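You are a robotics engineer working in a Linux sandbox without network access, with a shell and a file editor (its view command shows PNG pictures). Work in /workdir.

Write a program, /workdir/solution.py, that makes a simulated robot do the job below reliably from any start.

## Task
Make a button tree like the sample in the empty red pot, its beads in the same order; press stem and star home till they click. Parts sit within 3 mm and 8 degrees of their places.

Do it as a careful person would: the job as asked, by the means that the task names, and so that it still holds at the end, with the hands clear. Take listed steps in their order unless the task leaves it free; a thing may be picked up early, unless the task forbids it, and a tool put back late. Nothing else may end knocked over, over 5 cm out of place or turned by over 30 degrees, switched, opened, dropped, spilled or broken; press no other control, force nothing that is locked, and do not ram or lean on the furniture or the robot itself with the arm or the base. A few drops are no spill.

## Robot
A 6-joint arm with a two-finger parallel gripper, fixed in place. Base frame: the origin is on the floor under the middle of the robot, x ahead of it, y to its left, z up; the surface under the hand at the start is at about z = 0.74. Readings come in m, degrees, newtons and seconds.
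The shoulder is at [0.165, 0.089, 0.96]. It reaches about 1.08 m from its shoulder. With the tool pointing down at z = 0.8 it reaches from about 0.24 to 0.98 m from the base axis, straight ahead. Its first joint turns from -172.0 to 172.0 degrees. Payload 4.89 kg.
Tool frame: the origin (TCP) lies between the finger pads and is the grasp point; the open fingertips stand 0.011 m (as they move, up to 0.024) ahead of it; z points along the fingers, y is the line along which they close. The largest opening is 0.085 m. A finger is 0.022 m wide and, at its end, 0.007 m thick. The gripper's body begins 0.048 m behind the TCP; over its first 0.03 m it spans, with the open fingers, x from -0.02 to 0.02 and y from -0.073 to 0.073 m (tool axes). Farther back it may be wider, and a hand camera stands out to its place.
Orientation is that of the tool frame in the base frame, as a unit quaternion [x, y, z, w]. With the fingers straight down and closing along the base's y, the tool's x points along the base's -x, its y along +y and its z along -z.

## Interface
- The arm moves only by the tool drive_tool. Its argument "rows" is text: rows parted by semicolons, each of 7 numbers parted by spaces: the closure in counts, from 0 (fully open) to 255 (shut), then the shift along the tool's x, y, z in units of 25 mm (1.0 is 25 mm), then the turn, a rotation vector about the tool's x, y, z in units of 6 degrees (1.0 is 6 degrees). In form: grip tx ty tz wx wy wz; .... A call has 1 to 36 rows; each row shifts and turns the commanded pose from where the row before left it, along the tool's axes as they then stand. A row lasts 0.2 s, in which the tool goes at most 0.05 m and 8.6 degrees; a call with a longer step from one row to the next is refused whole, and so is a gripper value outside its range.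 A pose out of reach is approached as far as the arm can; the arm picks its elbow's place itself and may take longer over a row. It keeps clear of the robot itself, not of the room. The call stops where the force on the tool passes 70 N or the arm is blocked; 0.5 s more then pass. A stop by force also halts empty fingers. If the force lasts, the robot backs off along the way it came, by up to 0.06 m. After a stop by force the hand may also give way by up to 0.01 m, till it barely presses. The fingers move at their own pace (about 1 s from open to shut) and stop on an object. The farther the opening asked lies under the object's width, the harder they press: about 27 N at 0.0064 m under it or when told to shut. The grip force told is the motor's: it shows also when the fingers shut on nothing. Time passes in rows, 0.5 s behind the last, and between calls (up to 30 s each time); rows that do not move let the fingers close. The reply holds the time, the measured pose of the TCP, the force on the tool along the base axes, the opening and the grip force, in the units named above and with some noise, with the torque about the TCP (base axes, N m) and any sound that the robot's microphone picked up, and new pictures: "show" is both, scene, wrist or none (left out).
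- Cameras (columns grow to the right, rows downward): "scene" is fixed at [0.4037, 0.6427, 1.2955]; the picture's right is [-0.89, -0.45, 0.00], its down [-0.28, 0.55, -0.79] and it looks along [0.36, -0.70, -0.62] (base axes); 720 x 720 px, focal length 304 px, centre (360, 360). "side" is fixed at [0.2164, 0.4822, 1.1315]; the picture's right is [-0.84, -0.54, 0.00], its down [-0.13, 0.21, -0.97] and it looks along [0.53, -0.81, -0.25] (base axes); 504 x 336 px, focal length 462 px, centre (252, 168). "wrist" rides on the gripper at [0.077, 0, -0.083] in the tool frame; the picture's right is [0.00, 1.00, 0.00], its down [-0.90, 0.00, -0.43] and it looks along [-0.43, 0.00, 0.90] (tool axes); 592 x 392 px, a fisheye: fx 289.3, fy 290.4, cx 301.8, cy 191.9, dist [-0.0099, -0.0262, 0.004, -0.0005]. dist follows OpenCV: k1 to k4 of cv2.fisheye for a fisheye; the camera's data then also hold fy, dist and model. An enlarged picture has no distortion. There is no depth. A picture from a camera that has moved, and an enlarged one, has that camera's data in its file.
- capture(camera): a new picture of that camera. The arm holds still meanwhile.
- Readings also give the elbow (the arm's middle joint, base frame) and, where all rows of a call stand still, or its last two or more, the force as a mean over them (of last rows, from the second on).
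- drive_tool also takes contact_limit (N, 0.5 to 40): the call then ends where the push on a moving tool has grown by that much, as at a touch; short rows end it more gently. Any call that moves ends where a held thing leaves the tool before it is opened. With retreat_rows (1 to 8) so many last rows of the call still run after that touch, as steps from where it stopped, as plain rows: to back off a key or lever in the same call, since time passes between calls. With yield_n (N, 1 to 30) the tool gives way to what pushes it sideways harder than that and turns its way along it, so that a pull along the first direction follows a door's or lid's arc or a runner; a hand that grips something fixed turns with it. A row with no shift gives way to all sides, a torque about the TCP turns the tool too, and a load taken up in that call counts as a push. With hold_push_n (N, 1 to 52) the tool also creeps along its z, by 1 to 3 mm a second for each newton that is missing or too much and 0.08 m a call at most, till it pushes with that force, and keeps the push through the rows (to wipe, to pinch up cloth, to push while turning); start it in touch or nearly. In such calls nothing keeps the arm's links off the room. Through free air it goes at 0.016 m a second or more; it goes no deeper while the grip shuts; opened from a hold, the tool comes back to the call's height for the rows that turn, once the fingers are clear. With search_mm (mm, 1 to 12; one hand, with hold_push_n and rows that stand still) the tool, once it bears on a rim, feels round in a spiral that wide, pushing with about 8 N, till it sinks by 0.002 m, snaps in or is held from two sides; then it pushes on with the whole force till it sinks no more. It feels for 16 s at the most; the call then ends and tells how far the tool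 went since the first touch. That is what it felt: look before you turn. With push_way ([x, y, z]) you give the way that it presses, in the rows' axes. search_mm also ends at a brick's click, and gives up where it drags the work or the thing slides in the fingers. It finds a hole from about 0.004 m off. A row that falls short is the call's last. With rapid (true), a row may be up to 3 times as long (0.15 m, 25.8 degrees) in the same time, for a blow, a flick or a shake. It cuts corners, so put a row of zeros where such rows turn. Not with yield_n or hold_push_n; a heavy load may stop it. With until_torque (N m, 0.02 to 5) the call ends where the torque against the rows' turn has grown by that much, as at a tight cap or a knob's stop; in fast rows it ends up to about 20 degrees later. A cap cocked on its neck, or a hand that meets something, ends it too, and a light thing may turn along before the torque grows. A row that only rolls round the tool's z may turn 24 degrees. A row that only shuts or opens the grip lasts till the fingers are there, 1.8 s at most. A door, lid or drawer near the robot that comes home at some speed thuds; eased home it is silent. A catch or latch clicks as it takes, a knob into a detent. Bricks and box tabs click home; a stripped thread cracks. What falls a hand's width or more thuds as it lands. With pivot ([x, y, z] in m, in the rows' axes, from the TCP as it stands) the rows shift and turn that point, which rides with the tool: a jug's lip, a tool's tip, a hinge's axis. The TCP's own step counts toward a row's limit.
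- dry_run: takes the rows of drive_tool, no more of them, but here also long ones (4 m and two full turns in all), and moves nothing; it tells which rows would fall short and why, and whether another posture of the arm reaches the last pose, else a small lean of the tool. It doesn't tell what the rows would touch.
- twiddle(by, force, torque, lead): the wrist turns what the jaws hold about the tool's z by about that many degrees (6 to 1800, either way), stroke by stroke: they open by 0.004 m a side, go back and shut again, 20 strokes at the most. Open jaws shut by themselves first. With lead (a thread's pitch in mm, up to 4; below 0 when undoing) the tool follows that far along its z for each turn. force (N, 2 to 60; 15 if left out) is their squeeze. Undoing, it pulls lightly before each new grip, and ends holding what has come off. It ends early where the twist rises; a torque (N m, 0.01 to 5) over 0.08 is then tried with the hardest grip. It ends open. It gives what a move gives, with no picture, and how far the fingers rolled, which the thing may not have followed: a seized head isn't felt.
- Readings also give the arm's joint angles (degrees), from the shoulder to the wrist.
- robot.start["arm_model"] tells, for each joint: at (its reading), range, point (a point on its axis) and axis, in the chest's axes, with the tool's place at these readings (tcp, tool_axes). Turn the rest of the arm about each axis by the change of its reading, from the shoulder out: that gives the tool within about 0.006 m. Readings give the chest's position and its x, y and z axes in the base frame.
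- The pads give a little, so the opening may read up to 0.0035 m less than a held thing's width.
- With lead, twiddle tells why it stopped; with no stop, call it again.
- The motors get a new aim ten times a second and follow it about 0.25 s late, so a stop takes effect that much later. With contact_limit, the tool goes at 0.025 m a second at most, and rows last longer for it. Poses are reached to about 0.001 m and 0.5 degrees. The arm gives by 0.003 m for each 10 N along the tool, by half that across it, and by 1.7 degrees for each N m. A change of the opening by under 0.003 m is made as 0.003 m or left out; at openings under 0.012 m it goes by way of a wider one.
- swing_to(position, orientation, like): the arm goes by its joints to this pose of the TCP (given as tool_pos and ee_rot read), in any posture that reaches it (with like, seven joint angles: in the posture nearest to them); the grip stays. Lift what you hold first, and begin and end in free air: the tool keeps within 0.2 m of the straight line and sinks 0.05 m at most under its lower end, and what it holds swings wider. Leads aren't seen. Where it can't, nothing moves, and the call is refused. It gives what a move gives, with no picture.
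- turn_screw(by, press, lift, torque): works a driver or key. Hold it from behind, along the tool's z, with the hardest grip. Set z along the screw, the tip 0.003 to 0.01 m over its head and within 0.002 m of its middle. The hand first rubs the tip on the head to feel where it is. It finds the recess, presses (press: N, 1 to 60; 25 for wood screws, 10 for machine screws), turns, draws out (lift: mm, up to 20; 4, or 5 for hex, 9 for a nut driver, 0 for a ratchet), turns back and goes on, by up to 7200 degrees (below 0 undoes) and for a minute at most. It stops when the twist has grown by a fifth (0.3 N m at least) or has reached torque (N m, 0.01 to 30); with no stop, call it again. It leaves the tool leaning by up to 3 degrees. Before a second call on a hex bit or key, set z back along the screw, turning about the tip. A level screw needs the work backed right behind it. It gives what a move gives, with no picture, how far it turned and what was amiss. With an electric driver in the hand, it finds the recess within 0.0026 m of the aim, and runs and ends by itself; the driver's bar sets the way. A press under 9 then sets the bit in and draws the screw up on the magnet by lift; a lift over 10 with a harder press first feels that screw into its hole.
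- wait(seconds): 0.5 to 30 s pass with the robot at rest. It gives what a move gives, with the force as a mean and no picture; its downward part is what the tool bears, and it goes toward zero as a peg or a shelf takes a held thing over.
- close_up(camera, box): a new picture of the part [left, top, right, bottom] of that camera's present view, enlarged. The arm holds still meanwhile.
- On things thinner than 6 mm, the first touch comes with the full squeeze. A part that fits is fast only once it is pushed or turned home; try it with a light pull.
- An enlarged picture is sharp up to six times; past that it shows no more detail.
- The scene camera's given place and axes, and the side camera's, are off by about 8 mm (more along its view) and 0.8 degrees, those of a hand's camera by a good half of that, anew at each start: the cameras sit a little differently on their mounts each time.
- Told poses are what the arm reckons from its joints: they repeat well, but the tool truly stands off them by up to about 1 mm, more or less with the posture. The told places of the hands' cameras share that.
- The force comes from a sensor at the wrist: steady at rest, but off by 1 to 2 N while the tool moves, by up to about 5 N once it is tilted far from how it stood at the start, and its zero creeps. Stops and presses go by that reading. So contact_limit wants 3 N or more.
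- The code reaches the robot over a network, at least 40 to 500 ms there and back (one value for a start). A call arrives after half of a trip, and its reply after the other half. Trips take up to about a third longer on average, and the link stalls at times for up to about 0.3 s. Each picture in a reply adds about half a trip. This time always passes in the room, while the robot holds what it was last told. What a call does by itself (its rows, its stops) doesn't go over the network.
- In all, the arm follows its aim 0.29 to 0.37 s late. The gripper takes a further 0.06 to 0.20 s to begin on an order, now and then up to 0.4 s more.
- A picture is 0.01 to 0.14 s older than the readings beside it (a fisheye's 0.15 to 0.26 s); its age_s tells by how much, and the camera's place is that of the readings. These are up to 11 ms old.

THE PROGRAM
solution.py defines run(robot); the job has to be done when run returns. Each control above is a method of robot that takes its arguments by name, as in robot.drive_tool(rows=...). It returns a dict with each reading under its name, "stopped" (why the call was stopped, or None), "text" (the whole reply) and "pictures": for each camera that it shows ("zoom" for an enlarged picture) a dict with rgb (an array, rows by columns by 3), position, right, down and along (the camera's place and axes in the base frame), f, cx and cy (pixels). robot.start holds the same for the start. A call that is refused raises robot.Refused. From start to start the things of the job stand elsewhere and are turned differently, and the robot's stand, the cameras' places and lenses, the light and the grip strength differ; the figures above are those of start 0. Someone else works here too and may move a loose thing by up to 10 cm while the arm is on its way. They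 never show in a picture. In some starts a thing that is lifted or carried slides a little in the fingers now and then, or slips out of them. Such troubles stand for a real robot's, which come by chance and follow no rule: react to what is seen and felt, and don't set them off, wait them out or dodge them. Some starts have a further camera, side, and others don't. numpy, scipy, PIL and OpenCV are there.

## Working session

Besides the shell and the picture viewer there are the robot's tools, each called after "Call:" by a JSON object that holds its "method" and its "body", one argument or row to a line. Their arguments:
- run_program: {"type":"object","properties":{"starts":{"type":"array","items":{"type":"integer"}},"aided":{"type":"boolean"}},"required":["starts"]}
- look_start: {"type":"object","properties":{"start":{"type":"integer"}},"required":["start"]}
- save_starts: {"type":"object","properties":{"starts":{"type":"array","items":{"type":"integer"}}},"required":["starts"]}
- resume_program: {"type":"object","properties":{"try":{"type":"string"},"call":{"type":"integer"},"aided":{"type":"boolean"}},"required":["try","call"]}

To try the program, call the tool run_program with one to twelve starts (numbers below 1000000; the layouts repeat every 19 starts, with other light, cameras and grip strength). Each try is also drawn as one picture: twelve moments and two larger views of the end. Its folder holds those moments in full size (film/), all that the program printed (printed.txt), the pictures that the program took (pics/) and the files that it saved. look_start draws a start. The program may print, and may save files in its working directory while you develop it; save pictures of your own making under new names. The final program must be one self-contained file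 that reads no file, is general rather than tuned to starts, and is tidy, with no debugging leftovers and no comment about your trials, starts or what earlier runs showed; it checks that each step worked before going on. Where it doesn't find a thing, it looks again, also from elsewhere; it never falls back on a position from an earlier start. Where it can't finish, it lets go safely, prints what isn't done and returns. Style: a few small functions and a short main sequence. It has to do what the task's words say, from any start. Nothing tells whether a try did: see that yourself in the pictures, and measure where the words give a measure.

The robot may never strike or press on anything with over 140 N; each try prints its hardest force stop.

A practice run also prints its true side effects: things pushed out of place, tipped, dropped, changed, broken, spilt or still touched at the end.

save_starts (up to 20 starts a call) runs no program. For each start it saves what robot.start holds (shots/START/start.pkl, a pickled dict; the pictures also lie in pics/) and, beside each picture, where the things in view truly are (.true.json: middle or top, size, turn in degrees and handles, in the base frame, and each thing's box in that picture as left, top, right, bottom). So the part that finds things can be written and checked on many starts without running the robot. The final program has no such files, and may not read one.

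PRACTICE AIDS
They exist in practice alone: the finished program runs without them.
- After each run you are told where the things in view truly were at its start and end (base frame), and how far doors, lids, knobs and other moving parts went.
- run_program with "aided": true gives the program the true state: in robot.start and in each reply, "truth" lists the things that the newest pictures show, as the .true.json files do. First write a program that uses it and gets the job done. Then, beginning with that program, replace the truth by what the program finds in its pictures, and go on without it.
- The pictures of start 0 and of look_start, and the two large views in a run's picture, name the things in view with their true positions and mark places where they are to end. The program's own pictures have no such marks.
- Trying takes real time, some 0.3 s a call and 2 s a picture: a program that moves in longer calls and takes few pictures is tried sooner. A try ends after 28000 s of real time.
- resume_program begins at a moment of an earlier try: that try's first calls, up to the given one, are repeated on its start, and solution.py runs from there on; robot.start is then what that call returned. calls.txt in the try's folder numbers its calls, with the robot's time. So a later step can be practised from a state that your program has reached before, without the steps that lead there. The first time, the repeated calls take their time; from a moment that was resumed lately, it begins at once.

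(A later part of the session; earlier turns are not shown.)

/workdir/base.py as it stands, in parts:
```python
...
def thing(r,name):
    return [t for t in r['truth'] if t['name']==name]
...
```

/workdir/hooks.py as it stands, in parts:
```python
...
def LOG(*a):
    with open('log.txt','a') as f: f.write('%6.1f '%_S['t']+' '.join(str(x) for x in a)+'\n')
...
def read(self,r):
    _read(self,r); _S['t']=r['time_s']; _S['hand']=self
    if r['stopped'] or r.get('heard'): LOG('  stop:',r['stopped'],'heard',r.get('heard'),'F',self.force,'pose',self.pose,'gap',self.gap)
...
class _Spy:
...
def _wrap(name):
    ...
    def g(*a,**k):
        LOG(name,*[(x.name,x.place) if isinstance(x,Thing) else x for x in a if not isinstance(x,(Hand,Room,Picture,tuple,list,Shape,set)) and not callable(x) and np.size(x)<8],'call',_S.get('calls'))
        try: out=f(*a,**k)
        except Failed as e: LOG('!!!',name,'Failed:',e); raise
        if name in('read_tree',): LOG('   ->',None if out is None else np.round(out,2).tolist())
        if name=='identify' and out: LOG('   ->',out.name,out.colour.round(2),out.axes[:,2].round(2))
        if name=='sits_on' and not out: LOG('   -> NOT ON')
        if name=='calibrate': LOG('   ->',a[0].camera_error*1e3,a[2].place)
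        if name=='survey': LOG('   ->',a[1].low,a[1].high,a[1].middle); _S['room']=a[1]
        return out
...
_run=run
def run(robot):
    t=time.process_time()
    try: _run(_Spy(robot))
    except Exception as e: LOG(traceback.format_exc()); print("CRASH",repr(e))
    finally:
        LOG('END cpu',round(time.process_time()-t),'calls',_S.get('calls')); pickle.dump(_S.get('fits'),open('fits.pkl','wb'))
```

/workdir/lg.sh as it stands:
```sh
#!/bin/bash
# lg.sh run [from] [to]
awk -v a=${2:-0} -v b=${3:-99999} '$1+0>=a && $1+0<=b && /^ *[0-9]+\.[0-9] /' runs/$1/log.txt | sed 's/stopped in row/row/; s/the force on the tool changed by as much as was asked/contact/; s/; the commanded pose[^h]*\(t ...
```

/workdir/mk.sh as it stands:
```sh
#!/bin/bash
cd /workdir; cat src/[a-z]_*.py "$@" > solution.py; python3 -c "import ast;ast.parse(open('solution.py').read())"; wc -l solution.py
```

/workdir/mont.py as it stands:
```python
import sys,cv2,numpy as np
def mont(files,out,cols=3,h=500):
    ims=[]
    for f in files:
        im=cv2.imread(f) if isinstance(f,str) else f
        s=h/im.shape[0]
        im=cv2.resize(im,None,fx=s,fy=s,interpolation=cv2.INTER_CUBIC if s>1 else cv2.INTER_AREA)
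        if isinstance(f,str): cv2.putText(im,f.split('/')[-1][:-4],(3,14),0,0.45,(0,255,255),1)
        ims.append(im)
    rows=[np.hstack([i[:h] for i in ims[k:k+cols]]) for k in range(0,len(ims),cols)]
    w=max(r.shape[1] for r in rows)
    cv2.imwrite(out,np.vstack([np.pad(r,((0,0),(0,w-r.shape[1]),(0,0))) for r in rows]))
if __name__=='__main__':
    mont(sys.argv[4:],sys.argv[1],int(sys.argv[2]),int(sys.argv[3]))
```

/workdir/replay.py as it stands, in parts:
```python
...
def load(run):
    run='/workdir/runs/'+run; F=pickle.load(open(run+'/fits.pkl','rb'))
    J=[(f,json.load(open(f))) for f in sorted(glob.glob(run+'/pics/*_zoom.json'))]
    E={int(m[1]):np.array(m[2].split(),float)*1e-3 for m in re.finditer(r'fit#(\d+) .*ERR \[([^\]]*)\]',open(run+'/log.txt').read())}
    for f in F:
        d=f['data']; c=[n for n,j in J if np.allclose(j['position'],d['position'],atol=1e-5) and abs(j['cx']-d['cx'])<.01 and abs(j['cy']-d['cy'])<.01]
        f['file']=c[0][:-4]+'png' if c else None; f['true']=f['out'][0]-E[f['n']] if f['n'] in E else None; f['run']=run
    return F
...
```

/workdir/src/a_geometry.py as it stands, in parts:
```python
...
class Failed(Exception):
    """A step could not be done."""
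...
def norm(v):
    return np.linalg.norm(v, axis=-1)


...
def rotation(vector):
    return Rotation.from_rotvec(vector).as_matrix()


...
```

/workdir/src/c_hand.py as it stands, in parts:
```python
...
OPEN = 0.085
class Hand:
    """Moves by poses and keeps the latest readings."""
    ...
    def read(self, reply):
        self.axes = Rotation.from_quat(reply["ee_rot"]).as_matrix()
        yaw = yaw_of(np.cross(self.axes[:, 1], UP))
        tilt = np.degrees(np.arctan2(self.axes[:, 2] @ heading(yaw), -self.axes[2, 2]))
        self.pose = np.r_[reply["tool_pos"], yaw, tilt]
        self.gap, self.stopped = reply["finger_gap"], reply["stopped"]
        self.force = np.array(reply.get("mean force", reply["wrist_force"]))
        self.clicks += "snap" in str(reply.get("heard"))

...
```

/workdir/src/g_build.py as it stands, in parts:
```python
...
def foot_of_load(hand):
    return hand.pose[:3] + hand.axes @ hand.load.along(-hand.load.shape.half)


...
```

Call:
{"method": "run_program", "body": {
  "starts": [1,3,4],
  "aided": true
}}

```text
start 1: the program ran to its end; ended at 743 s after 330 calls; force stops 0; side effects: none; picture: runs/012_start1/film.png
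truly, at the start (base frame, m): empty tree pot middle [0.732, -0.165, 0.763], turned -7.0 degrees; trunk reel middle [0.588, -0.263, 0.753], turned -18.0 degrees; largest tree button middle [0.46, -0.406, 0.745], turned 73.0 degrees; barrel bead middle [0.87, -0.046, 0.748], turned -58.0 degrees; large tree button middle [0.555, -0.363, 0.745], turned -177.0 degrees; barrel bead middle [0.479, -0.022, 0.748], turned 52.0 degrees; medium tree button middle [0.92, -0.442, 0.745], turned 102.0 degrees; barrel bead middle [0.792, -0.257, 0.748], turned -67.0 degrees; small tree button middle [0.506, -0.115, 0.744], turned -180.0 degrees; barrel bead middle [0.918, -0.145, 0.748], turned -51.0 degrees; smallest tree button middle [0.593, -0.199, 0.744], turned 113.0 degrees; barrel bead middle [0.723, -0.275, 0.748], turned -85.0 degrees; tree stem middle [0.824, -0.365, 0.839], turned -119.0 degrees; tree star middle [0.779, -0.34, 0.786], turned -119.0 degrees; large turntable middle [0.66, 0.118, 0.757], turned -65.0 degrees; long spacer middle [0.6, 0.247, 0.762], turned -90.0 degrees
truly, at the end (base frame, m): empty tree pot middle [0.732, -0.165, 0.763], turned -7.0 degrees; trunk reel middle [0.732, -0.165, 0.799], turned 0.0 degrees; largest tree button middle [0.733, -0.165, 0.816], turned 94.0 degrees; barrel bead middle [0.733, -0.165, 0.829], turned -60.0 degrees; large tree button middle [0.733, -0.165, 0.841], turned -175.0 degrees; barrel bead middle [0.733, -0.165, 0.853], turned 55.0 degrees; medium tree button middle [0.733, -0.165, 0.866], turned 172.0 degrees; barrel bead middle [0.733, -0.165, 0.878], turned -85.0 degrees; small tree button middle [0.733, -0.165, 0.891], turned -180.0 degrees; barrel bead middle [0.733, -0.165, 0.903], turned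 -81.0 degrees; smallest tree button middle [0.733, -0.165, 0.916], turned 114.0 degrees; barrel bead middle [0.733, -0.165, 0.928], turned -55.0 degrees; tree stem middle [0.733, -0.165, 0.855], turned -102.0 degrees; tree star middle [0.733, -0.165, 0.958], turned -180.0 degrees
Once more: the stem does not go on.
Once more: the fingers missed the reel.
The tree is done.

start 3: the program ran to its end; ended at 803 s after 303 calls; force stops 0; side effects: none; picture: runs/012_start3/film.png
truly, at the start (base frame, m): empty tree pot middle [0.439, -0.058, 0.763], turned 116.0 degrees; trunk reel middle [0.862, -0.042, 0.753], turned -17.0 degrees; largest tree button middle [0.81, -0.352, 0.745], turned -46.0 degrees; barrel bead middle [0.739, -0.247, 0.748], turned 100.0 degrees; large tree button middle [0.681, -0.135, 0.745], turned -29.0 degrees; barrel bead middle [0.524, -0.415, 0.748], turned 72.0 degrees; medium tree button middle [0.865, -0.117, 0.745], turned -30.0 degrees; barrel bead middle [0.635, -0.203, 0.748], turned -125.0 degrees; small tree button middle [0.561, -0.366, 0.744], turned 77.0 degrees; barrel bead middle [0.533, -0.105, 0.748], turned 50.0 degrees; smallest tree button middle [0.69, -0.447, 0.744], turned 35.0 degrees; barrel bead middle [0.611, -0.073, 0.748], turned 64.0 degrees; tree stem middle [0.687, -0.324, 0.839], turned -64.0 degrees; tree star middle [0.64, -0.347, 0.786], turned -64.0 degrees; long spacer middle [0.55, 0.247, 0.762], turned -90.0 degrees; large turntable middle [0.61, 0.118, 0.757], turned -65.0 degrees
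truly, at the end (base frame, m): empty tree pot middle [0.439, -0.058, 0.763], turned 116.0 degrees; trunk reel middle [0.439, -0.058, 0.799], turned -25.0 degrees; largest tree button middle [0.439, -0.058, 0.816], turned 163.0 degrees; barrel bead middle [0.44, -0.058, 0.829], turned 41.0 degrees; large tree button middle [0.439, -0.058, 0.841], turned -179.0 degrees; barrel bead middle [0.439, -0.058, 0.853], turned 53.0 degrees; medium tree button middle [0.439, -0.058, 0.866], turned -178.0 degrees; barrel bead middle [0.439, -0.058, 0.878], turned -178.0 degrees; small tree button middle [0.439, -0.058, 0.891], turned 79.0 degrees; barrel bead middle [0.439, -0.058, 0.903], turned 57.0 degrees; smallest tree button middle [0.44, -0.058, 0.916], turned -13.0 degrees; barrel bead middle [0.439, -0.058, 0.928], turned 3.0 degrees; tree stem middle [0.439, -0.058, 0.855], turned -65.0 degrees; tree star middle [0.439, -0.058, 0.958], turned 0.0 degrees
The tree is done.

start 4: the program ran to its end; ended at 707 s after 302 calls; force stops 0; side effects: none; picture: runs/012_start4/film.png
truly, at the start (base frame, m): empty tree pot middle [0.634, -0.036, 0.763], turned -30.0 degrees; trunk reel middle [0.795, -0.175, 0.753], turned 132.0 degrees; largest tree button middle [0.4, -0.123, 0.745], turned -119.0 degrees; barrel bead middle [0.64, 0.054, 0.748], turned 76.0 degrees; large tree button middle [0.493, 0.045, 0.745], turned 34.0 degrees; barrel bead middle [0.693, -0.128, 0.748], turned 80.0 degrees; medium tree button middle [0.772, -0.006, 0.745], turned 94.0 degrees; barrel bead middle [0.51, -0.044, 0.748], turned 152.0 degrees; small tree button middle [0.726, -0.189, 0.744], turned -58.0 degrees; barrel bead middle [0.832, 0.022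, 0.748], turned 22.0 degrees; smallest tree button middle [0.888, -0.352, 0.744], turned 24.0 degrees; barrel bead middle [0.846, 0.096, 0.748], turned -7.0 degrees; tree stem middle [0.732, -0.26, 0.839], turned -78.0 degrees; tree star middle [0.681, -0.27, 0.786], turned -78.0 degrees; large turntable middle [0.61, 0.218, 0.757], turned -65.0 degrees
truly, at the end (base frame, m): empty tree pot middle [0.634, -0.036, 0.763], turned -30.0 degrees; trunk reel middle [0.634, -0.036, 0.799], turned 137.0 degrees; largest tree button middle [0.634, -0.036, 0.816], turned 68.0 degrees; barrel bead middle [0.634, -0.036, 0.829], turned 20.0 degrees; large tree button middle [0.634, -0.036, 0.841], turned 36.0 degrees; barrel bead middle [0.634, -0.036, 0.853], turned 83.0 degrees; medium tree button middle [0.634, -0.036, 0.866], turned 104.0 degrees; barrel bead middle [0.634, -0.036, 0.878], turned 152.0 degrees; small tree button middle [0.634, -0.036, 0.891], turned 0.0 degrees; barrel bead middle [0.635, -0.037, 0.903], turned 21.0 degrees; smallest tree button middle [0.634, -0.036, 0.916], turned 94.0 degrees; barrel bead middle [0.635, -0.037, 0.928], turned -4.0 degrees; tree stem middle [0.634, -0.036, 0.855], turned -48.0 degrees; tree star middle [0.635, -0.036, 0.958], turned 0.0 degrees
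The tree is done.
```

```bash
cd /workdir; ./lg.sh 012_start1 | awk '/ add \(.stem/{f=1} f' | head -48; echo ...; ./lg.sh 012_start1 | awk '/ add \(.star/{f=1} f'; grep -h "END\|thud" runs/012*/log.txt | cut -c1-80
```

```text
 147.6 add ('stem', ([ 0.8243, -0.3646, 0.839 ])) call 60
 150.8 go [ 0.8223 -0.3639 0.9773 -20. 5. ] call 61
 154.3 fit#77 STEM m=0.60 at [ 0.8245 -0.3644 0.839 ] moved [0.2 0.2 0. ] ax [0. 0.] ERR [0.5 0.6 0. ] tilt 0
 163.7 put_on ('stem', ([ 0.8245, -0.3644, 0.839 ])) call 67
 163.7 start_on 0.0 call 67
 163.7 go [ 0.6843 -0.1642 1.0131 0. 10. ] call 67
 167.4 fit#78 POT m=0.73 at [ 0.7319 -0.164 0.763 ] moved [0. 0.2 0. ] ax [0. 0.] ERR [-0.1 1. 0. ] tilt 0
 167.4 go [ 0.7302 -0.1636 0.9791 0. 4.7292] call 69
 170.4 fit#79 STEM m=0.70 at [ 0.7334 -0.1624 0.8972] moved [ 0.4 0.8 -0.2] ax [-0.3 -0.1] ERR [ 0.4 0.6 -0.8] tilt 0
 172.7 lower [ 0.7319 -0.164 0.781 ] 0.001 call 72
 174.8 stop: row 8: contact heard None F [ 0.4 -0.3 1. ] pose [ 0.7299 -0.1652 0.9609 0.1235 4.4716] gap 0.0082
 177.1 !!! start_on Failed: the stem does not go on
 177.1 !!! put_on Failed: the stem does not go on
 177.1 put_on ('stem', ([ 0.8245, -0.3644, 0.839 ])) call 74
 177.1 start_on 0.0 call 74
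 177.1 go [ 0.6843 -0.164 1.0131 0. 10. ] call 74
 179.6 fit#80 POT m=0.74 at [ 0.7318 -0.1642 0.763 ] moved [-0. -0.2 0. ] ax [0. 0.] ERR [-0.2 0.8 0. ] tilt 0
 179.6 go [ 0.7296 -0.165 0.9793 0. 4.9034] call 76
 182.6 fit#81 STEM m=0.71 at [ 0.7316 -0.1646 0.8969] moved [ 0. -0.2 -0.2] ax [-0.1 -0.1] ERR [ 0.6 1.4 -0.1] tilt 0
 184.8 lower [ 0.7318 -0.1642 0.781 ] 0.001 call 79
 188.1 press_home call 80
 188.1 lower [ 0.732 -0.1632 0.767 ] 0.002 call 80
 190.6 stop: row 9: contact heard None F [0.5 0.3 1.1] pose [ 0.7294 -0.1647 0.9444 0.2245 4.5856] gap 0.0082
 190.6 lower [ 0.732 -0.1632 0.753 ] 0.001 11 call 81
 194.2 stop: row 15: contact heard snap F [ 0.8 -0.1 1.6] pose [ 0.7302 -0.1638 0.9368 0.2196 4.6999] gap 0.0082
 200.1 sits_on ('stem', ([ 0.8245, -0.3644, 0.839 ])) call 85
 200.1 go [ 0.7081 -0.1642 1.0585 0. 25. ] call 85
 203.2 fit#82 STEM m=0.58 at [ 0.7304 -0.1632 0.8558] moved [-1.4 1. 0.8] ax [0. 0.] ERR [-1.6 1.8 0.8] tilt 0
 203.2 add ('reel', ([ 0.5874, -0.2617, 0.753 ])) call 87
 204.8 go [ 0.5874 -0.2617 0.8187 0. 0. ] call 88
 209.0 fit#83 REEL m=0.77 at [ 0.5873 -0.2619 0.753 ] moved [-0.1 -0.2 0. ] ax [0. 0.] ERR [-0.7 1.1 0. ] tilt 0
 218.1 !!! pick Failed: the fingers missed the reel
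 218.1 sits_on ('reel', ([ 0.5873, -0.2619, 0.753 ])) call 95
 218.1 go [ 0.6986 -0.1642 0.92 0. 30. ] call 95
 221.8 fit#84 REEL m=0.02 at [ 0.7324 -0.1667 0.7999] moved [ 0.6 -2.6 0.9] ax [0. 0.] ERR [ 98.4 182.3 46.9] tilt 0
 221.8 -> NOT ON
 221.8 find_again ('reel', ([ 0.5873, -0.2619, 0.753 ])) call 97
 221.8 survey call 97
 221.8 go [ 0.5 0. 1.18 0. 15. ] call 97
 226.5 go [ 0.5304 -0.0355 1.1231 0. -10. ] call 99
 229.6 go [ 0.5304 -0.267 1.1231 0. -10. ] call 101
 233.2 go [ 0.7728 -0.267 1.1233 0. -5. ] call 103
 236.9 go [ 0.8062 -0.0355 1.1231 0. -10. ] call 105
 240.5 -> [ 0.2905 -0.497 ] [1.089 0.604] [ 0.6488 -0.1513 0.74 ]
 240.5 identify [ 0.63 -0.35 0.74] call 107
 240.5 go [ 0.6011 -0.35 0.9741 0. 5. ] call 107
 246.2 fit#85 REEL m=0.73 at [ 0.633 -0.3482 0.753 ] moved [3. 1.8 0. ] ax [0. 0.] ERR [-1. 0.8 0. ] tilt 0
 246.2 fit#86 BEAD m=0.28 at [ 0.6372 -0.3479 0.748 ] moved [7.2 2.1 0. ] ax [0. 0.] ERR [-85.8 -72.9 0. ] tilt 0
...
 693.6 add ('star', ([ 0.7787, -0.3385, 0.7862])) call 307
 695.1 go [ 0.7787 -0.3385 0.8477 60.3602 0. ] call 308
 699.4 fit#141 STAR m=0.59 at [ 0.7785 -0.3383 0.7862] moved [-0.2 0.2 0. ] ax [0. 0.] ERR [-0.5 1.7 0.2] tilt 0
 708.2 put_on ('star', ([ 0.7785, -0.3383, 0.7862])) call 314
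 708.2 start_on 0.0 call 314
 708.2 go [ 0.7463 -0.1643 1.0431 0. 10. ] call 314
 712.1 fit#142 STEM m=0.51 at [ 0.7326 -0.164 0.855 ] moved [0.7 0.2 0. ] ax [ 0.4 -0.3] ERR [-0.4 1. 0. ] tilt 0
 712.1 go [ 0.7334 -0.1644 1.0076 0. -0.2144] call 316
 715.1 fit#143 STAR m=0.65 at [ 0.732 -0.1638 0.9867] moved [-1.5 0.4 0.7] ax [-0.2 0.1] ERR [-1. 0.2 0.7] tilt 1
 717.3 lower [ 0.7331 -0.1644 0.943 ] 0.001 call 319
 720.6 press_home call 320
 720.6 lower [ 0.7318 -0.1642 0.9428] 0.002 call 320
 722.0 lower [ 0.7318 -0.1642 0.9288] 0.001 18 call 321
 725.9 stop: row 16: contact heard snap F [-0.1 0.6 1.8] pose [ 0.7338 -0.1642 0.9794 0.115 -0.2294] gap 0.0099
 730.6 sits_on ('star', ([ 0.7785, -0.3383, 0.7862])) call 325
 730.6 go [ 0.7081 -0.1641 1.0887 0. 25. ] call 325
 734.0 fit#144 STAR m=0.60 at [ 0.7317 -0.1638 0.9595] moved [-0.1 0.4 1.5] ax [-0.2 0.2] ERR [-1.3 1.2 1.5] tilt 0
 734.0 check_tree call 327
 734.0 read_tree ('pot', ([ 0.7318, -0.1642, 0.763 ])) -13.733532376578149 call 327
 734.0 go [ 0.5848 -0.0793 0.9721 -30. 55. ] call 327
 738.2 fit#145 B58 m=0.65 at [ 0.734 -0.165 0.8152] moved [ 2.2 -0.8 -1.3] ax [0. 0.] ERR [ 1. 0. -0.8] tilt 0
 738.2 fit#146 B50 m=0.62 at [ 0.7335 -0.165 0.8403] moved [ 1.7 -0.8 -1.2] ax [0. 0.] ERR [ 0.5 0. -0.7] tilt 0
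 738.2 fit#147 B43 m=0.60 at [ 0.7333 -0.1651 0.8653] moved [ 1.5 -0.9 -1.2] ax [0. 0.] ERR [ 0.3 -0.1 -0.7] tilt 0
 738.2 fit#148 B36 m=0.53 at [ 0.7344 -0.1653 0.8899] moved [ 2.5 -1.1 -1.6] ax [0. 0.] ERR [ 1.4 -0.3 -1.1] tilt 0
 738.2 fit#149 B29 m=0.53 at [ 0.7354 -0.1667 0.9149] moved [ 3.6 -2.5 -1.6] ax [0. 0.] ERR [ 2.4 -1.7 -1.1] tilt 0
 738.2 -> [[0.79, 0.1, 0.11], [0.33, 0.34, 0.34], [0.09, 0.21, 0.7], [0.71, 0.25, 0.04], [0.49, 0.19, 0.32]]
 738.2 withdraw call 329
 738.2 go [ 0.5 0. 1.18 0. 15. ] call 329
 743.2 END cpu 69 calls 330
 743.2 END cpu 69 calls 330
 802.6 END cpu 63 calls 303
 707.4 END cpu 62 calls 302
```

View /workdir/runs/012_start3/film.png

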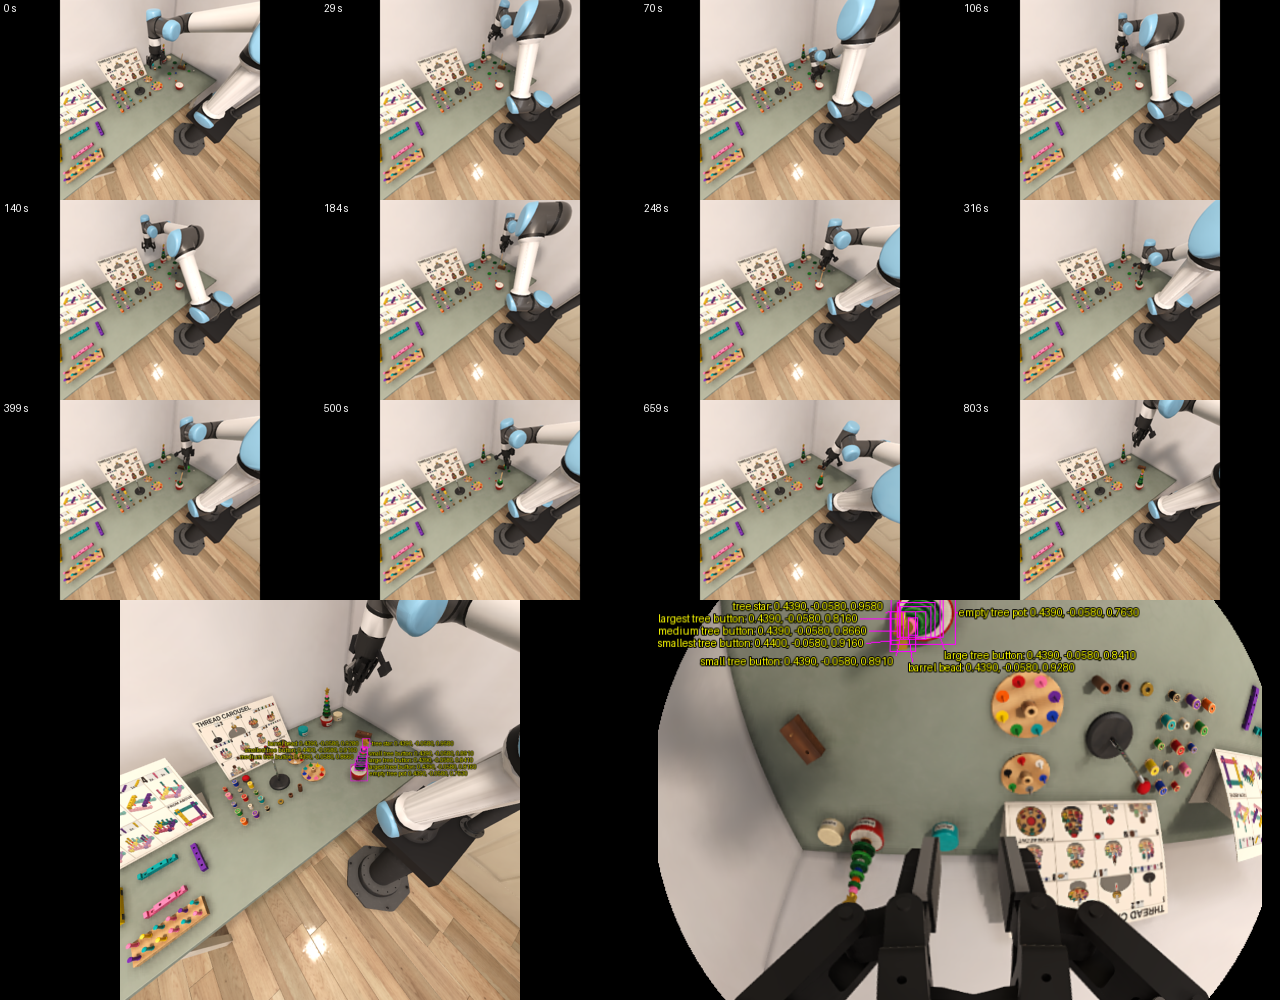

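```bash
cd /workdir && cat > inject.py <<'E'

# ======== development: deliberate drops
_POS=@POS@
_MODES=@MODES@
_I=dict(mode='',done=[],arm=None,rng=None)
_drive=Hand.drive
def drive(self,steps,**o):
    if _I['arm'] is None or not self.load: return _drive(self,steps,**o)
    k=int(_I['arm']*(len(steps)-2)); _I['arm']=None; op=int(round(255*(1-min(self.gap+0.012,OPEN)/OPEN)))
    LOG('  INJECT drop at row',k,'of',len(steps))
    rows='; '.join(f"{self.closure if i<k else op} "+' '.join(f'{v:.4f}' for v in s) for i,s in enumerate(steps[:k+4]))
    self.read(self.robot.drive_tool(rows=rows)); _drive(self,[[0]*6]); self.stopped='injected'
Hand.drive=drive
_put_on=put_on
def put_on(hand,room,tree,thing):
    if thing not in _I['done'] and thing.name in _I['mode']:
        _I['done'].append(thing); _I['arm']=_I['rng'].uniform(0,0.9)
    return _put_on(hand,room,tree,thing)
_add=add
def add(hand,room,tree,thing):
    if 'flip' in _I['mode'] and thing.name=='button': thing.axes=rotation([0,np.pi,0])
    try: return _add(hand,room,tree,thing)
    finally:
        if 'only' in _I['mode'] and thing.name=='stem': raise Failed('test over')
_run2=run
def run(robot):
    p=np.array(robot.start['tool_pos']); s=min(_POS,key=lambda s:norm(p-_POS[s])); _I['mode']=_MODES.get(s,''); _I['rng']=np.random.default_rng(int(p[0]*1e4)+@SEED@)
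    LOG('MODE',s,_I['mode']); _run2(robot)
E
cat > mki.py <<'E'
import sys,pickle,subprocess
modes={int(a.split('=')[0]):a.split('=')[1] for a in sys.argv[2:]}
pos={s:list(map(float,pickle.load(open(f'/workdir/shots/{s}/start.pkl','rb'))['tool_pos'])) for s in modes}
open('/tmp/inj.py','w').write(open('/workdir/inject.py').read().replace('@POS@',repr(pos)).replace('@MODES@',repr(modes)).replace('@SEED@',sys.argv[1]))
subprocess.run(['/workdir/mk.sh','hooks.py','/tmp/inj.py'])
E
python3 - <<'E'
s=open('/workdir/hooks.py').read()
s=s.replace("        if name=='calibrate'","        if name=='lower': LOG('   -> foot off',((foot_of_load(a[0])-a[1])*1e3).round(1),'F',a[0].force)\n        if name=='calibrate'")
s=s.replace("    try: _run(_Spy(robot))","    try: _run(_Spy(robot))")
open('/workdir/hooks.py','w').write(s)
E
python3 mki.py 0 5=flip 6=stem,star 7=bead,reel,button 8=stem,star,bead
```

```text
1303 solution.py
```

Call:
{"method": "run_program", "body": {
  "starts": [5,6,7,8],
  "aided": true
}}

```text
start 5: the program ran to its end; ended at 1817 s after 707 calls; force stops 0; side effects: none; picture: runs/013_start5/film.png
truly, at the start (base frame, m): empty tree pot middle [0.804, -0.139, 0.763], turned -11.0 degrees; trunk reel middle [0.602, -0.156, 0.753], turned 129.0 degrees; largest tree button middle [0.46, -0.359, 0.745], turned 19.0 degrees; barrel bead middle [0.527, -0.102, 0.748], turned -7.0 degrees; large tree button middle [0.56, -0.322, 0.745], turned -170.0 degrees; barrel bead middle [0.647, -0.533, 0.748], turned -120.0 degrees; medium tree button middle [0.71, -0.27, 0.745], turned -125.0 degrees; barrel bead middle [0.796, -0.323, 0.748], turned -36.0 degrees; small tree button middle [0.369, -0.343, 0.744], turned -71.0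 degrees; barrel bead middle [0.514, -0.198, 0.748], turned -52.0 degrees; smallest tree button middle [0.69, -0.483, 0.744], turned -92.0 degrees; barrel bead middle [0.63, -0.322, 0.748], turned -132.0 degrees; tree stem middle [0.816, -0.445, 0.839], turned -107.0 degrees; tree star middle [0.766, -0.429, 0.786], turned -107.0 degrees; long spacer middle [0.55, 0.147, 0.762], turned -90.0 degrees; short spacer middle [0.55, 0.206, 0.748], turned -90.0 degrees
truly, at the end (base frame, m): empty tree pot middle [0.868, -0.209, 0.763], turned -13.0 degrees; trunk reel middle [0.869, -0.209, 0.799], turned 125.0 degrees; largest tree button middle [0.869, -0.209, 0.816], turned 17.0 degrees; barrel bead middle [0.869, -0.209, 0.829], turned 6.0 degrees; large tree button middle [0.869, -0.209, 0.841], turned 35.0 degrees; medium tree button middle [0.869, -0.209, 0.866], turned -27.0 degrees; barrel bead middle [0.87, -0.209, 0.878], turned -61.0 degrees; small tree button middle [0.586, -0.164, 0.744], turned -93.0 degrees; barrel bead middle [0.514, -0.198, 0.748], turned -52.0 degrees; smallest tree button middle [0.69, -0.483, 0.744], turned -92.0 degrees; barrel bead middle [0.63, -0.322, 0.748], turned -132.0 degrees; tree stem middle [0.869, -0.209, 0.855], turned -107.0 degrees; tree star middle [0.766, -0.429, 0.786], turned -107.0 degrees; long spacer middle [0.55, 0.147, 0.762], turned -90.0 degrees; large turntable middle [0.61, 0.018, 0.757], turned -65.0 degrees
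Once more: the stem does not go on.
Once more: the button had to be turned over.
Once more: the button had to be turned over.
Once more: the button had to be turned over.
Once more: the button had to be turned over.
Once more: the button had to be turned over.
Once more: the button had to be turned over.
Once more: the button had to be turned over.
Once more: the button had to be turned over.
Once more: the button slipped out.
Once more: the button had to be turned over.
Once more: the button had to be turned over.
Once more: the button had to be turned over.
Once more: the button had to be turned over.
Once more: the button had to be turned over.
Once more: the button had to be turned over.
Once more: the button had to be turned over.
Once more: the button had to be turned over.
Once more: the button had to be turned over.
Once more: the button had to be turned over.
The tree is not done, as the button could not be put on. 8 of its 13 pieces are on.

start 6: the program ran to its end; ended at 199 s after 85 calls; force stops 0; side effects: none; picture: runs/013_start6/film.png
truly, at the start (base frame, m): empty tree pot middle [0.691, -0.168, 0.763], turned 13.0 degrees; trunk reel middle [0.501, -0.257, 0.753], turned -16.0 degrees; largest tree button middle [0.373, -0.396, 0.745], turned 164.0 degrees; barrel bead middle [0.814, -0.103, 0.748], turned -10.0 degrees; large tree button middle [0.771, -0.284, 0.745], turned 177.0 degrees; barrel bead middle [0.67, -0.056, 0.748], turned -147.0 degrees; medium tree button middle [0.847, -0.335, 0.745], turned -152.0 degrees; barrel bead middle [0.554, -0.079, 0.748], turned 149.0 degrees; small tree button middle [0.627, -0.294, 0.744], turned 65.0 degrees; barrel bead middle [0.524, -0.176, 0.748], turned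 10.0 degrees; smallest tree button middle [0.444, -0.255, 0.744], turned 151.0 degrees; barrel bead middle [0.614, -0.348, 0.748], turned 68.0 degrees; tree stem middle [0.704, -0.449, 0.839], turned -111.0 degrees; tree star middle [0.656, -0.43, 0.786], turned -111.0 degrees; stem holder middle [0.68, -0.439, 0.757], turned -111.0 degrees
truly, at the end (base frame, m): empty tree pot middle [0.691, -0.168, 0.763], turned 13.0 degrees; trunk reel middle [0.501, -0.257, 0.753], turned -16.0 degrees; largest tree button middle [0.373, -0.396, 0.745], turned 164.0 degrees; barrel bead middle [0.814, -0.103, 0.748], turned -10.0 degrees; large tree button middle [0.771, -0.284, 0.745], turned 177.0 degrees; barrel bead middle [0.67, -0.056, 0.748], turned -147.0 degrees; medium tree button middle [0.847, -0.335, 0.745], turned -152.0 degrees; barrel bead middle [0.554, -0.079, 0.748], turned 149.0 degrees; small tree button middle [0.627, -0.294, 0.744], turned 65.0 degrees; barrel bead middle [0.524, -0.176, 0.748], turned 10.0 degrees; smallest tree button middle [0.444, -0.255, 0.744], turned 151.0 degrees; barrel bead middle [0.614, -0.348, 0.748], turned 68.0 degrees; tree stem middle [0.595, -0.1, 0.744], turned -145.0 degrees; tree star middle [0.655, -0.431, 0.786], turned -112.0 degrees
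Once more: the stem slipped out.
The tree is not done, as the arm was held up (None). 0 of its 13 pieces are on.

start 7: the program ran to its end; ended at 401 s after 152 calls; force stops 0; side effects: none; picture: runs/013_start7/film.png
truly, at the start (base frame, m): empty tree pot middle [0.801, -0.179, 0.763], turned -87.0 degrees; trunk reel middle [0.904, -0.092, 0.753], turned -116.0 degrees; largest tree button middle [0.816, -0.313, 0.745], turned 6.0 degrees; barrel bead middle [0.748, -0.017, 0.748], turned -111.0 degrees; large tree button middle [0.658, -0.222, 0.745], turned -179.0 degrees; barrel bead middle [0.576, -0.12, 0.748], turned 43.0 degrees; medium tree button middle [0.544, -0.306, 0.745], turned 86.0 degrees; barrel bead middle [0.732, -0.098, 0.748], turned 147.0 degrees; small tree button middle [0.939, -0.245, 0.744], turned 2.0 degrees; barrel bead middle [0.873, -0.041, 0.748], turned 79.0 degrees; smallest tree button middle [0.799, -0.056, 0.744], turned 89.0 degrees; barrel bead middle [0.881, -0.181, 0.748], turned -80.0 degrees; tree stem middle [0.762, -0.424, 0.839], turned -116.0 degrees; tree star middle [0.716, -0.4, 0.786], turned -116.0 degrees
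truly, at the end (base frame, m): empty tree pot middle [0.801, -0.179, 0.763], turned -87.0 degrees; trunk reel middle [0.831, -0.175, 0.799], turned -83.0 degrees; largest tree button middle [0.816, -0.313, 0.745], turned 6.0 degrees; barrel bead middle [0.748, -0.017, 0.748], turned -111.0 degrees; large tree button middle [0.658, -0.222, 0.745], turned -179.0 degrees; barrel bead middle [0.576, -0.12, 0.748], turned 43.0 degrees; medium tree button middle [0.544, -0.306, 0.745], turned 86.0 degrees; barrel bead middle [0.732, -0.098, 0.748], turned 147.0 degrees; small tree button middle [0.939, -0.245, 0.744], turned 2.0 degrees; barrel bead middle [0.873, -0.041, 0.748], turned 79.0 degrees; smallest tree button middle [0.799, -0.056, 0.744], turned 89.0 degrees; barrel bead middle [0.881, -0.181, 0.748], turned -80.0 degrees; tree stem middle [0.8, -0.178, 0.855], turned -56.0 degrees; tree star middle [0.716, -0.4, 0.786], turned -116.0 degrees
Once more: the reel slipped out.
The tree is not done, as the reel cannot be found. 1 of its 13 pieces are on.

start 8: the program ran to its end; ended at 594 s after 240 calls; force stops 0; side effects: none; picture: runs/013_start8/film.png
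truly, at the start (base frame, m): empty tree pot middle [0.831, -0.002, 0.763], turned -127.0 degrees; trunk reel middle [0.699, -0.049, 0.753], turned 177.0 degrees; largest tree button middle [0.432, -0.216, 0.745], turned 166.0 degrees; barrel bead middle [0.593, 0.011, 0.748], turned -174.0 degrees; large tree button middle [0.564, -0.192, 0.745], turned -43.0 degrees; barrel bead middle [0.554, 0.059, 0.748], turned -104.0 degrees; medium tree button middle [0.564, -0.094, 0.745], turned 167.0 degrees; barrel bead middle [0.649, -0.131, 0.748], turned 86.0 degrees; small tree button middle [0.903, -0.34, 0.744], turned -92.0 degrees; barrel bead middle [0.646, -0.084, 0.748], turned -12.0 degrees; smallest tree button middle [0.67, -0.302, 0.744], turned -128.0 degrees; barrel bead middle [0.68, 0.078, 0.748], turned 39.0 degrees; tree stem middle [0.846, -0.174, 0.839], turned -108.0 degrees; tree star middle [0.796, -0.157, 0.786], turned -108.0 degrees; long spacer middle [0.6, 0.347, 0.762], turned -90.0 degrees; short spacer middle [0.6, 0.406, 0.748], turned -90.0 degrees
truly, at the end (base frame, m): empty tree pot middle [0.831, -0.002, 0.763], turned -127.0 degrees; trunk reel middle [0.831, -0.002, 0.799], turned -175.0 degrees; largest tree button middle [0.831, -0.002, 0.816], turned 164.0 degrees; barrel bead middle [0.831, -0.002, 0.829], turned 55.0 degrees; large tree button middle [0.831, -0.002, 0.841], turned -38.0 degrees; barrel bead middle [0.774, 0.0, 0.75], turned 175.0 degrees; medium tree button middle [0.564, -0.094, 0.745], turned 167.0 degrees; barrel bead middle [0.649, -0.131, 0.748], turned 86.0 degrees; small tree button middle [0.903, -0.34, 0.744], turned -92.0 degrees; barrel bead middle [0.646, -0.084, 0.748], turned -12.0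 degrees; smallest tree button middle [0.67, -0.302, 0.744], turned -128.0 degrees; barrel bead middle [0.68, 0.078, 0.748], turned 39.0 degrees; tree stem middle [0.831, -0.002, 0.855], turned -135.0 degrees; tree star middle [0.797, -0.157, 0.786], turned -108.0 degrees
Once more: the stem slipped out.
Once more: the bead slipped out.
Once more: the bead slipped out.
Once more: the arm has no room to take the bead.
Once more: the arm has no room to take the bead.
Once more: the arm has no room to take the bead.
Once more: the arm has no room to take the bead.
Once more: the arm has no room to take the bead.
Once more: the arm has no room to take the bead.
Once more: the arm has no room to take the bead.
Once more: the arm has no room to take the bead.
Once more: the arm has no room to take the bead.
The tree is not done, as the bead could not be put on. 5 of its 13 pieces are on.
```

```bash
cd /workdir; ./lg.sh 013_start5 | awk '/ add \(.button/{f=1} f' | grep -v " go \| survey" | head -52; cd runs/013_start5; L=$(awk '/identify/{n++; if(t) {getline; getline; print $2}} /turn_over/{t=1}' log.txt | grep fit | tr -dc '0-9\n' | head -12 | xargs printf "fit%03d.jpg "); python3 ../../mont.py ../../v/m.png 6 250 $L
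```

```text
 315.4 add ('button', ([ 0.4604, -0.3575, 0.7445])) call 127
 322.8 fit#93 B58 m=0.84 at [ 0.4608 -0.3568 0.7445] moved [0.3 0.7 0. ] ax [0. 0.] ERR [ 0.8 2.2 -0.5] tilt 0
 332.4 put_on ('button', ([ 0.4608, -0.3568, 0.7445])) call 134
 332.4 turn_over call 134
 332.4 set_down [ 0.5842 -0.1732 0.7766 40. 50. ] call 134
 342.8 stop: row 20: contact heard None F [-0.1 -0.4 0.7] pose [ 0.5839 -0.1733 0.7773 39.872 50.209 ] gap 0.0576
 346.9 !!! put_on Failed: the button had to be turned over
 346.9 sits_on ('button', ([ 0.6 , -0.16, 0.74])) call 138
 351.4 fit#94 B58 m=0.08 at [ 0.8663 -0.2092 0.8112] moved [-2.1 -2.5 -5.3] ax [0. 0.] ERR [156.3 60.8 66.2] tilt 0
 351.4 -> NOT ON
 351.4 find_again ('button', ([ 0.6 , -0.16, 0.74])) call 140
 372.5 -> [ 0.2405 -0.5945] [1.0415 0.604 ] [ 0.5837 -0.1801 0.74 ]
 372.5 identify [ 0.585 -0.1725 0.74 ] call 150
 377.5 fit#95 B58 m=0.47 at [ 0.5855 -0.1707 0.7445] moved [0.5 1.8 0. ] ax [0. 0.] ERR [0.5 1.3 0.5] tilt 180
 377.5 fit#96 B50 m=0.14 at [ 0.5774 -0.1714 0.7445] moved [-7.6 1.1 0. ] ax [0. 0.] ERR [-7.6 0.6 0.5] tilt 180
 377.5 fit#97 B43 m=0.17 at [ 0.5842 -0.1813 0.7445] moved [-0.8 -8.8 0. ] ax [0. 0.] ERR [-0.8 -9.3 0.5] tilt 180
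 377.5 fit#98 B58 m=0.16 at [ 0.5833 -0.169 0.769 ] moved [-1.7 3.5 0. ] ax [57.2 3.3] ERR [-1.7 3. 25. ] tilt 180
 377.5 fit#99 B58 m=0.14 at [ 0.5842 -0.1672 0.769 ] moved [-0.8 5.3 0. ] ax [56.9 6.7] ERR [-0.8 4.8 25. ] tilt 180
 377.5 fit#100 B58 m=0.11 at [ 0.5882 -0.1613 0.769 ] moved [ 3.2 11.2 0. ] ax [35.1 45.3] ERR [ 3.2 10.7 25. ] tilt 180
 377.5 fit#101 B58 m=0.18 at [ 0.573 -0.2007 0.769 ] moved [-12. -28.2 0. ] ax [13.1 55.8] ERR [-12. -28.7 25. ] tilt 180
 377.5 fit#102 B58 m=0.08 at [ 0.5892 -0.18 0.769 ] moved [ 4.2 -7.5 0. ] ax [-31.5 47.9] ERR [ 4.2 -8. 25. ] tilt 180
 377.5 fit#103 B58 m=0.12 at [ 0.581 -0.1693 0.769 ] moved [-4. 3.2 0. ] ax [-56.5 9.2] ERR [-4. 2.7 25. ] tilt 180
 377.5 fit#104 B58 m=0.13 at [ 0.5836 -0.1675 0.769 ] moved [-1.4 5. 0. ] ax [-56.8 -7.6] ERR [-1.4 4.5 25. ] tilt 180
 377.5 fit#105 B58 m=0.11 at [ 0.5806 -0.1688 0.769 ] moved [-4.4 3.7 0. ] ax [-51.8 -24.6] ERR [-4.4 3.2 25. ] tilt 180
 377.5 fit#106 B58 m=0.10 at [ 0.5827 -0.1673 0.769 ] moved [-2.3 5.2 0. ] ax [-52.3 -23.4] ERR [-2.3 4.7 25. ] tilt 180
 377.5 fit#107 B58 m=0.13 at [ 0.5875 -0.1951 0.769 ] moved [ 2.5 -22.6 0. ] ax [-13.9 -55.6] ERR [ 2.5 -23.1 25. ] tilt 180
 377.5 fit#108 B58 m=0.12 at [ 0.589 -0.18 0.769] moved [ 4. -7.5 0. ] ax [ 31.6 -47.8] ERR [ 4. -8. 25.] tilt 180
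 377.5 fit#109 B58 m=0.15 at [ 0.5794 -0.1691 0.769 ] moved [-5.6 3.4 0. ] ax [ 55.8 -12.9] ERR [-5.6 2.9 25. ] tilt 180
 377.5 fit#110 B58 m=0.75 at [ 0.5855 -0.1707 0.7445] moved [0.5 1.8 0. ] ax [0. 0.] ERR [0.5 1.3 0.5] tilt 180
 377.5 -> button [0.16 0.55 0.29] [ 0. 0. -1.]
 387.2 fit#111 B58 m=0.77 at [ 0.5855 -0.1702 0.7445] moved [-0. 0.5 0. ] ax [0. 0.] ERR [0.5 1.8 0.5] tilt 180
 397.0 put_on ('button', ([ 0.5855, -0.1702, 0.7445])) call 159
 397.0 turn_over call 159
 397.0 set_down [ 0.5813 -0.1668 0.7761 20. 50. ] call 159
 407.0 stop: row 20: contact heard None F [-0.5 -0.4 0.8] pose [ 0.5809 -0.166 0.7769 19.9948 50.3743] gap 0.0576
 411.0 !!! put_on Failed: the button had to be turned over
 411.0 sits_on ('button', ([ 0.6 , -0.16, 0.74])) call 163
 415.2 fit#112 B58 m=0.08 at [ 0.8654 -0.2083 0.812 ] moved [-3. -1.6 -4.5] ax [0. 0.] ERR [155.4 61.7 67. ] tilt 0
 415.2 -> NOT ON
 415.2 find_again ('button', ([ 0.6 , -0.16, 0.74])) call 165
 436.2 -> [ 0.2405 -0.5945] [1.039 0.604] [ 0.5837 -0.1801 0.74 ]
 436.2 identify [ 0.5775 -0.1675 0.74 ] call 175
 441.2 fit#113 B58 m=0.79 at [ 0.5789 -0.1672 0.7445] moved [1.4 0.3 0. ] ax [0. 0.] ERR [ 0.9 1.8 -0.5] tilt 0
 441.2 fit#114 B50 m=0.48 at [ 0.5788 -0.1672 0.7445] moved [1.3 0.3 0. ] ax [0. 0.] ERR [ 0.8 1.8 -0.5] tilt 0
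 441.2 fit#115 B43 m=0.26 at [ 0.5787 -0.1673 0.7445] moved [1.2 0.2 0. ] ax [0. 0.] ERR [ 0.7 1.7 -0.5] tilt 0
 441.2 fit#116 B58 m=0.20 at [ 0.5768 -0.1623 0.769 ] moved [-0.7 5.2 0. ] ax [56.1 11.7] ERR [-1.2 6.7 24. ] tilt 0
 441.2 fit#117 B58 m=0.21 at [ 0.5767 -0.1621 0.769 ] moved [-0.8 5.4 0. ] ax [56. 12.] ERR [-1.3 6.9 24. ] tilt 0
 441.2 fit#118 B58 m=0.13 at [ 0.5829 -0.1579 0.769 ] moved [5.4 9.6 0. ] ax [26.1 51. ] ERR [ 4.9 11.1 24. ] tilt 0
 441.2 fit#119 B58 m=0.15 at [ 0.5696 -0.1955 0.769 ] moved [ -7.9 -28. 0. ] ax [13.6 55.7] ERR [ -8.4 -26.5 24. ] tilt 0
 441.2 fit#120 B58 m=0.11 at [ 0.5843 -0.1784 0.769 ] moved [ 6.8 -10.9 0. ] ax [-18.6 54.2] ERR [ 6.3 -9.4 24. ] tilt 0
 441.2 fit#121 B58 m=0.17 at [ 0.5709 -0.1679 0.769 ] moved [-6.6 -0.4 0. ] ax [-53.3 21.1] ERR [-7.1 1.1 24. ] tilt 0
 441.2 fit#122 B58 m=0.18 at [ 0.5743 -0.1669 0.769 ] moved [-3.2 0.6 0. ] ax [-57.2 -3.3] ERR [-3.7 2.1 24. ] tilt 0
```

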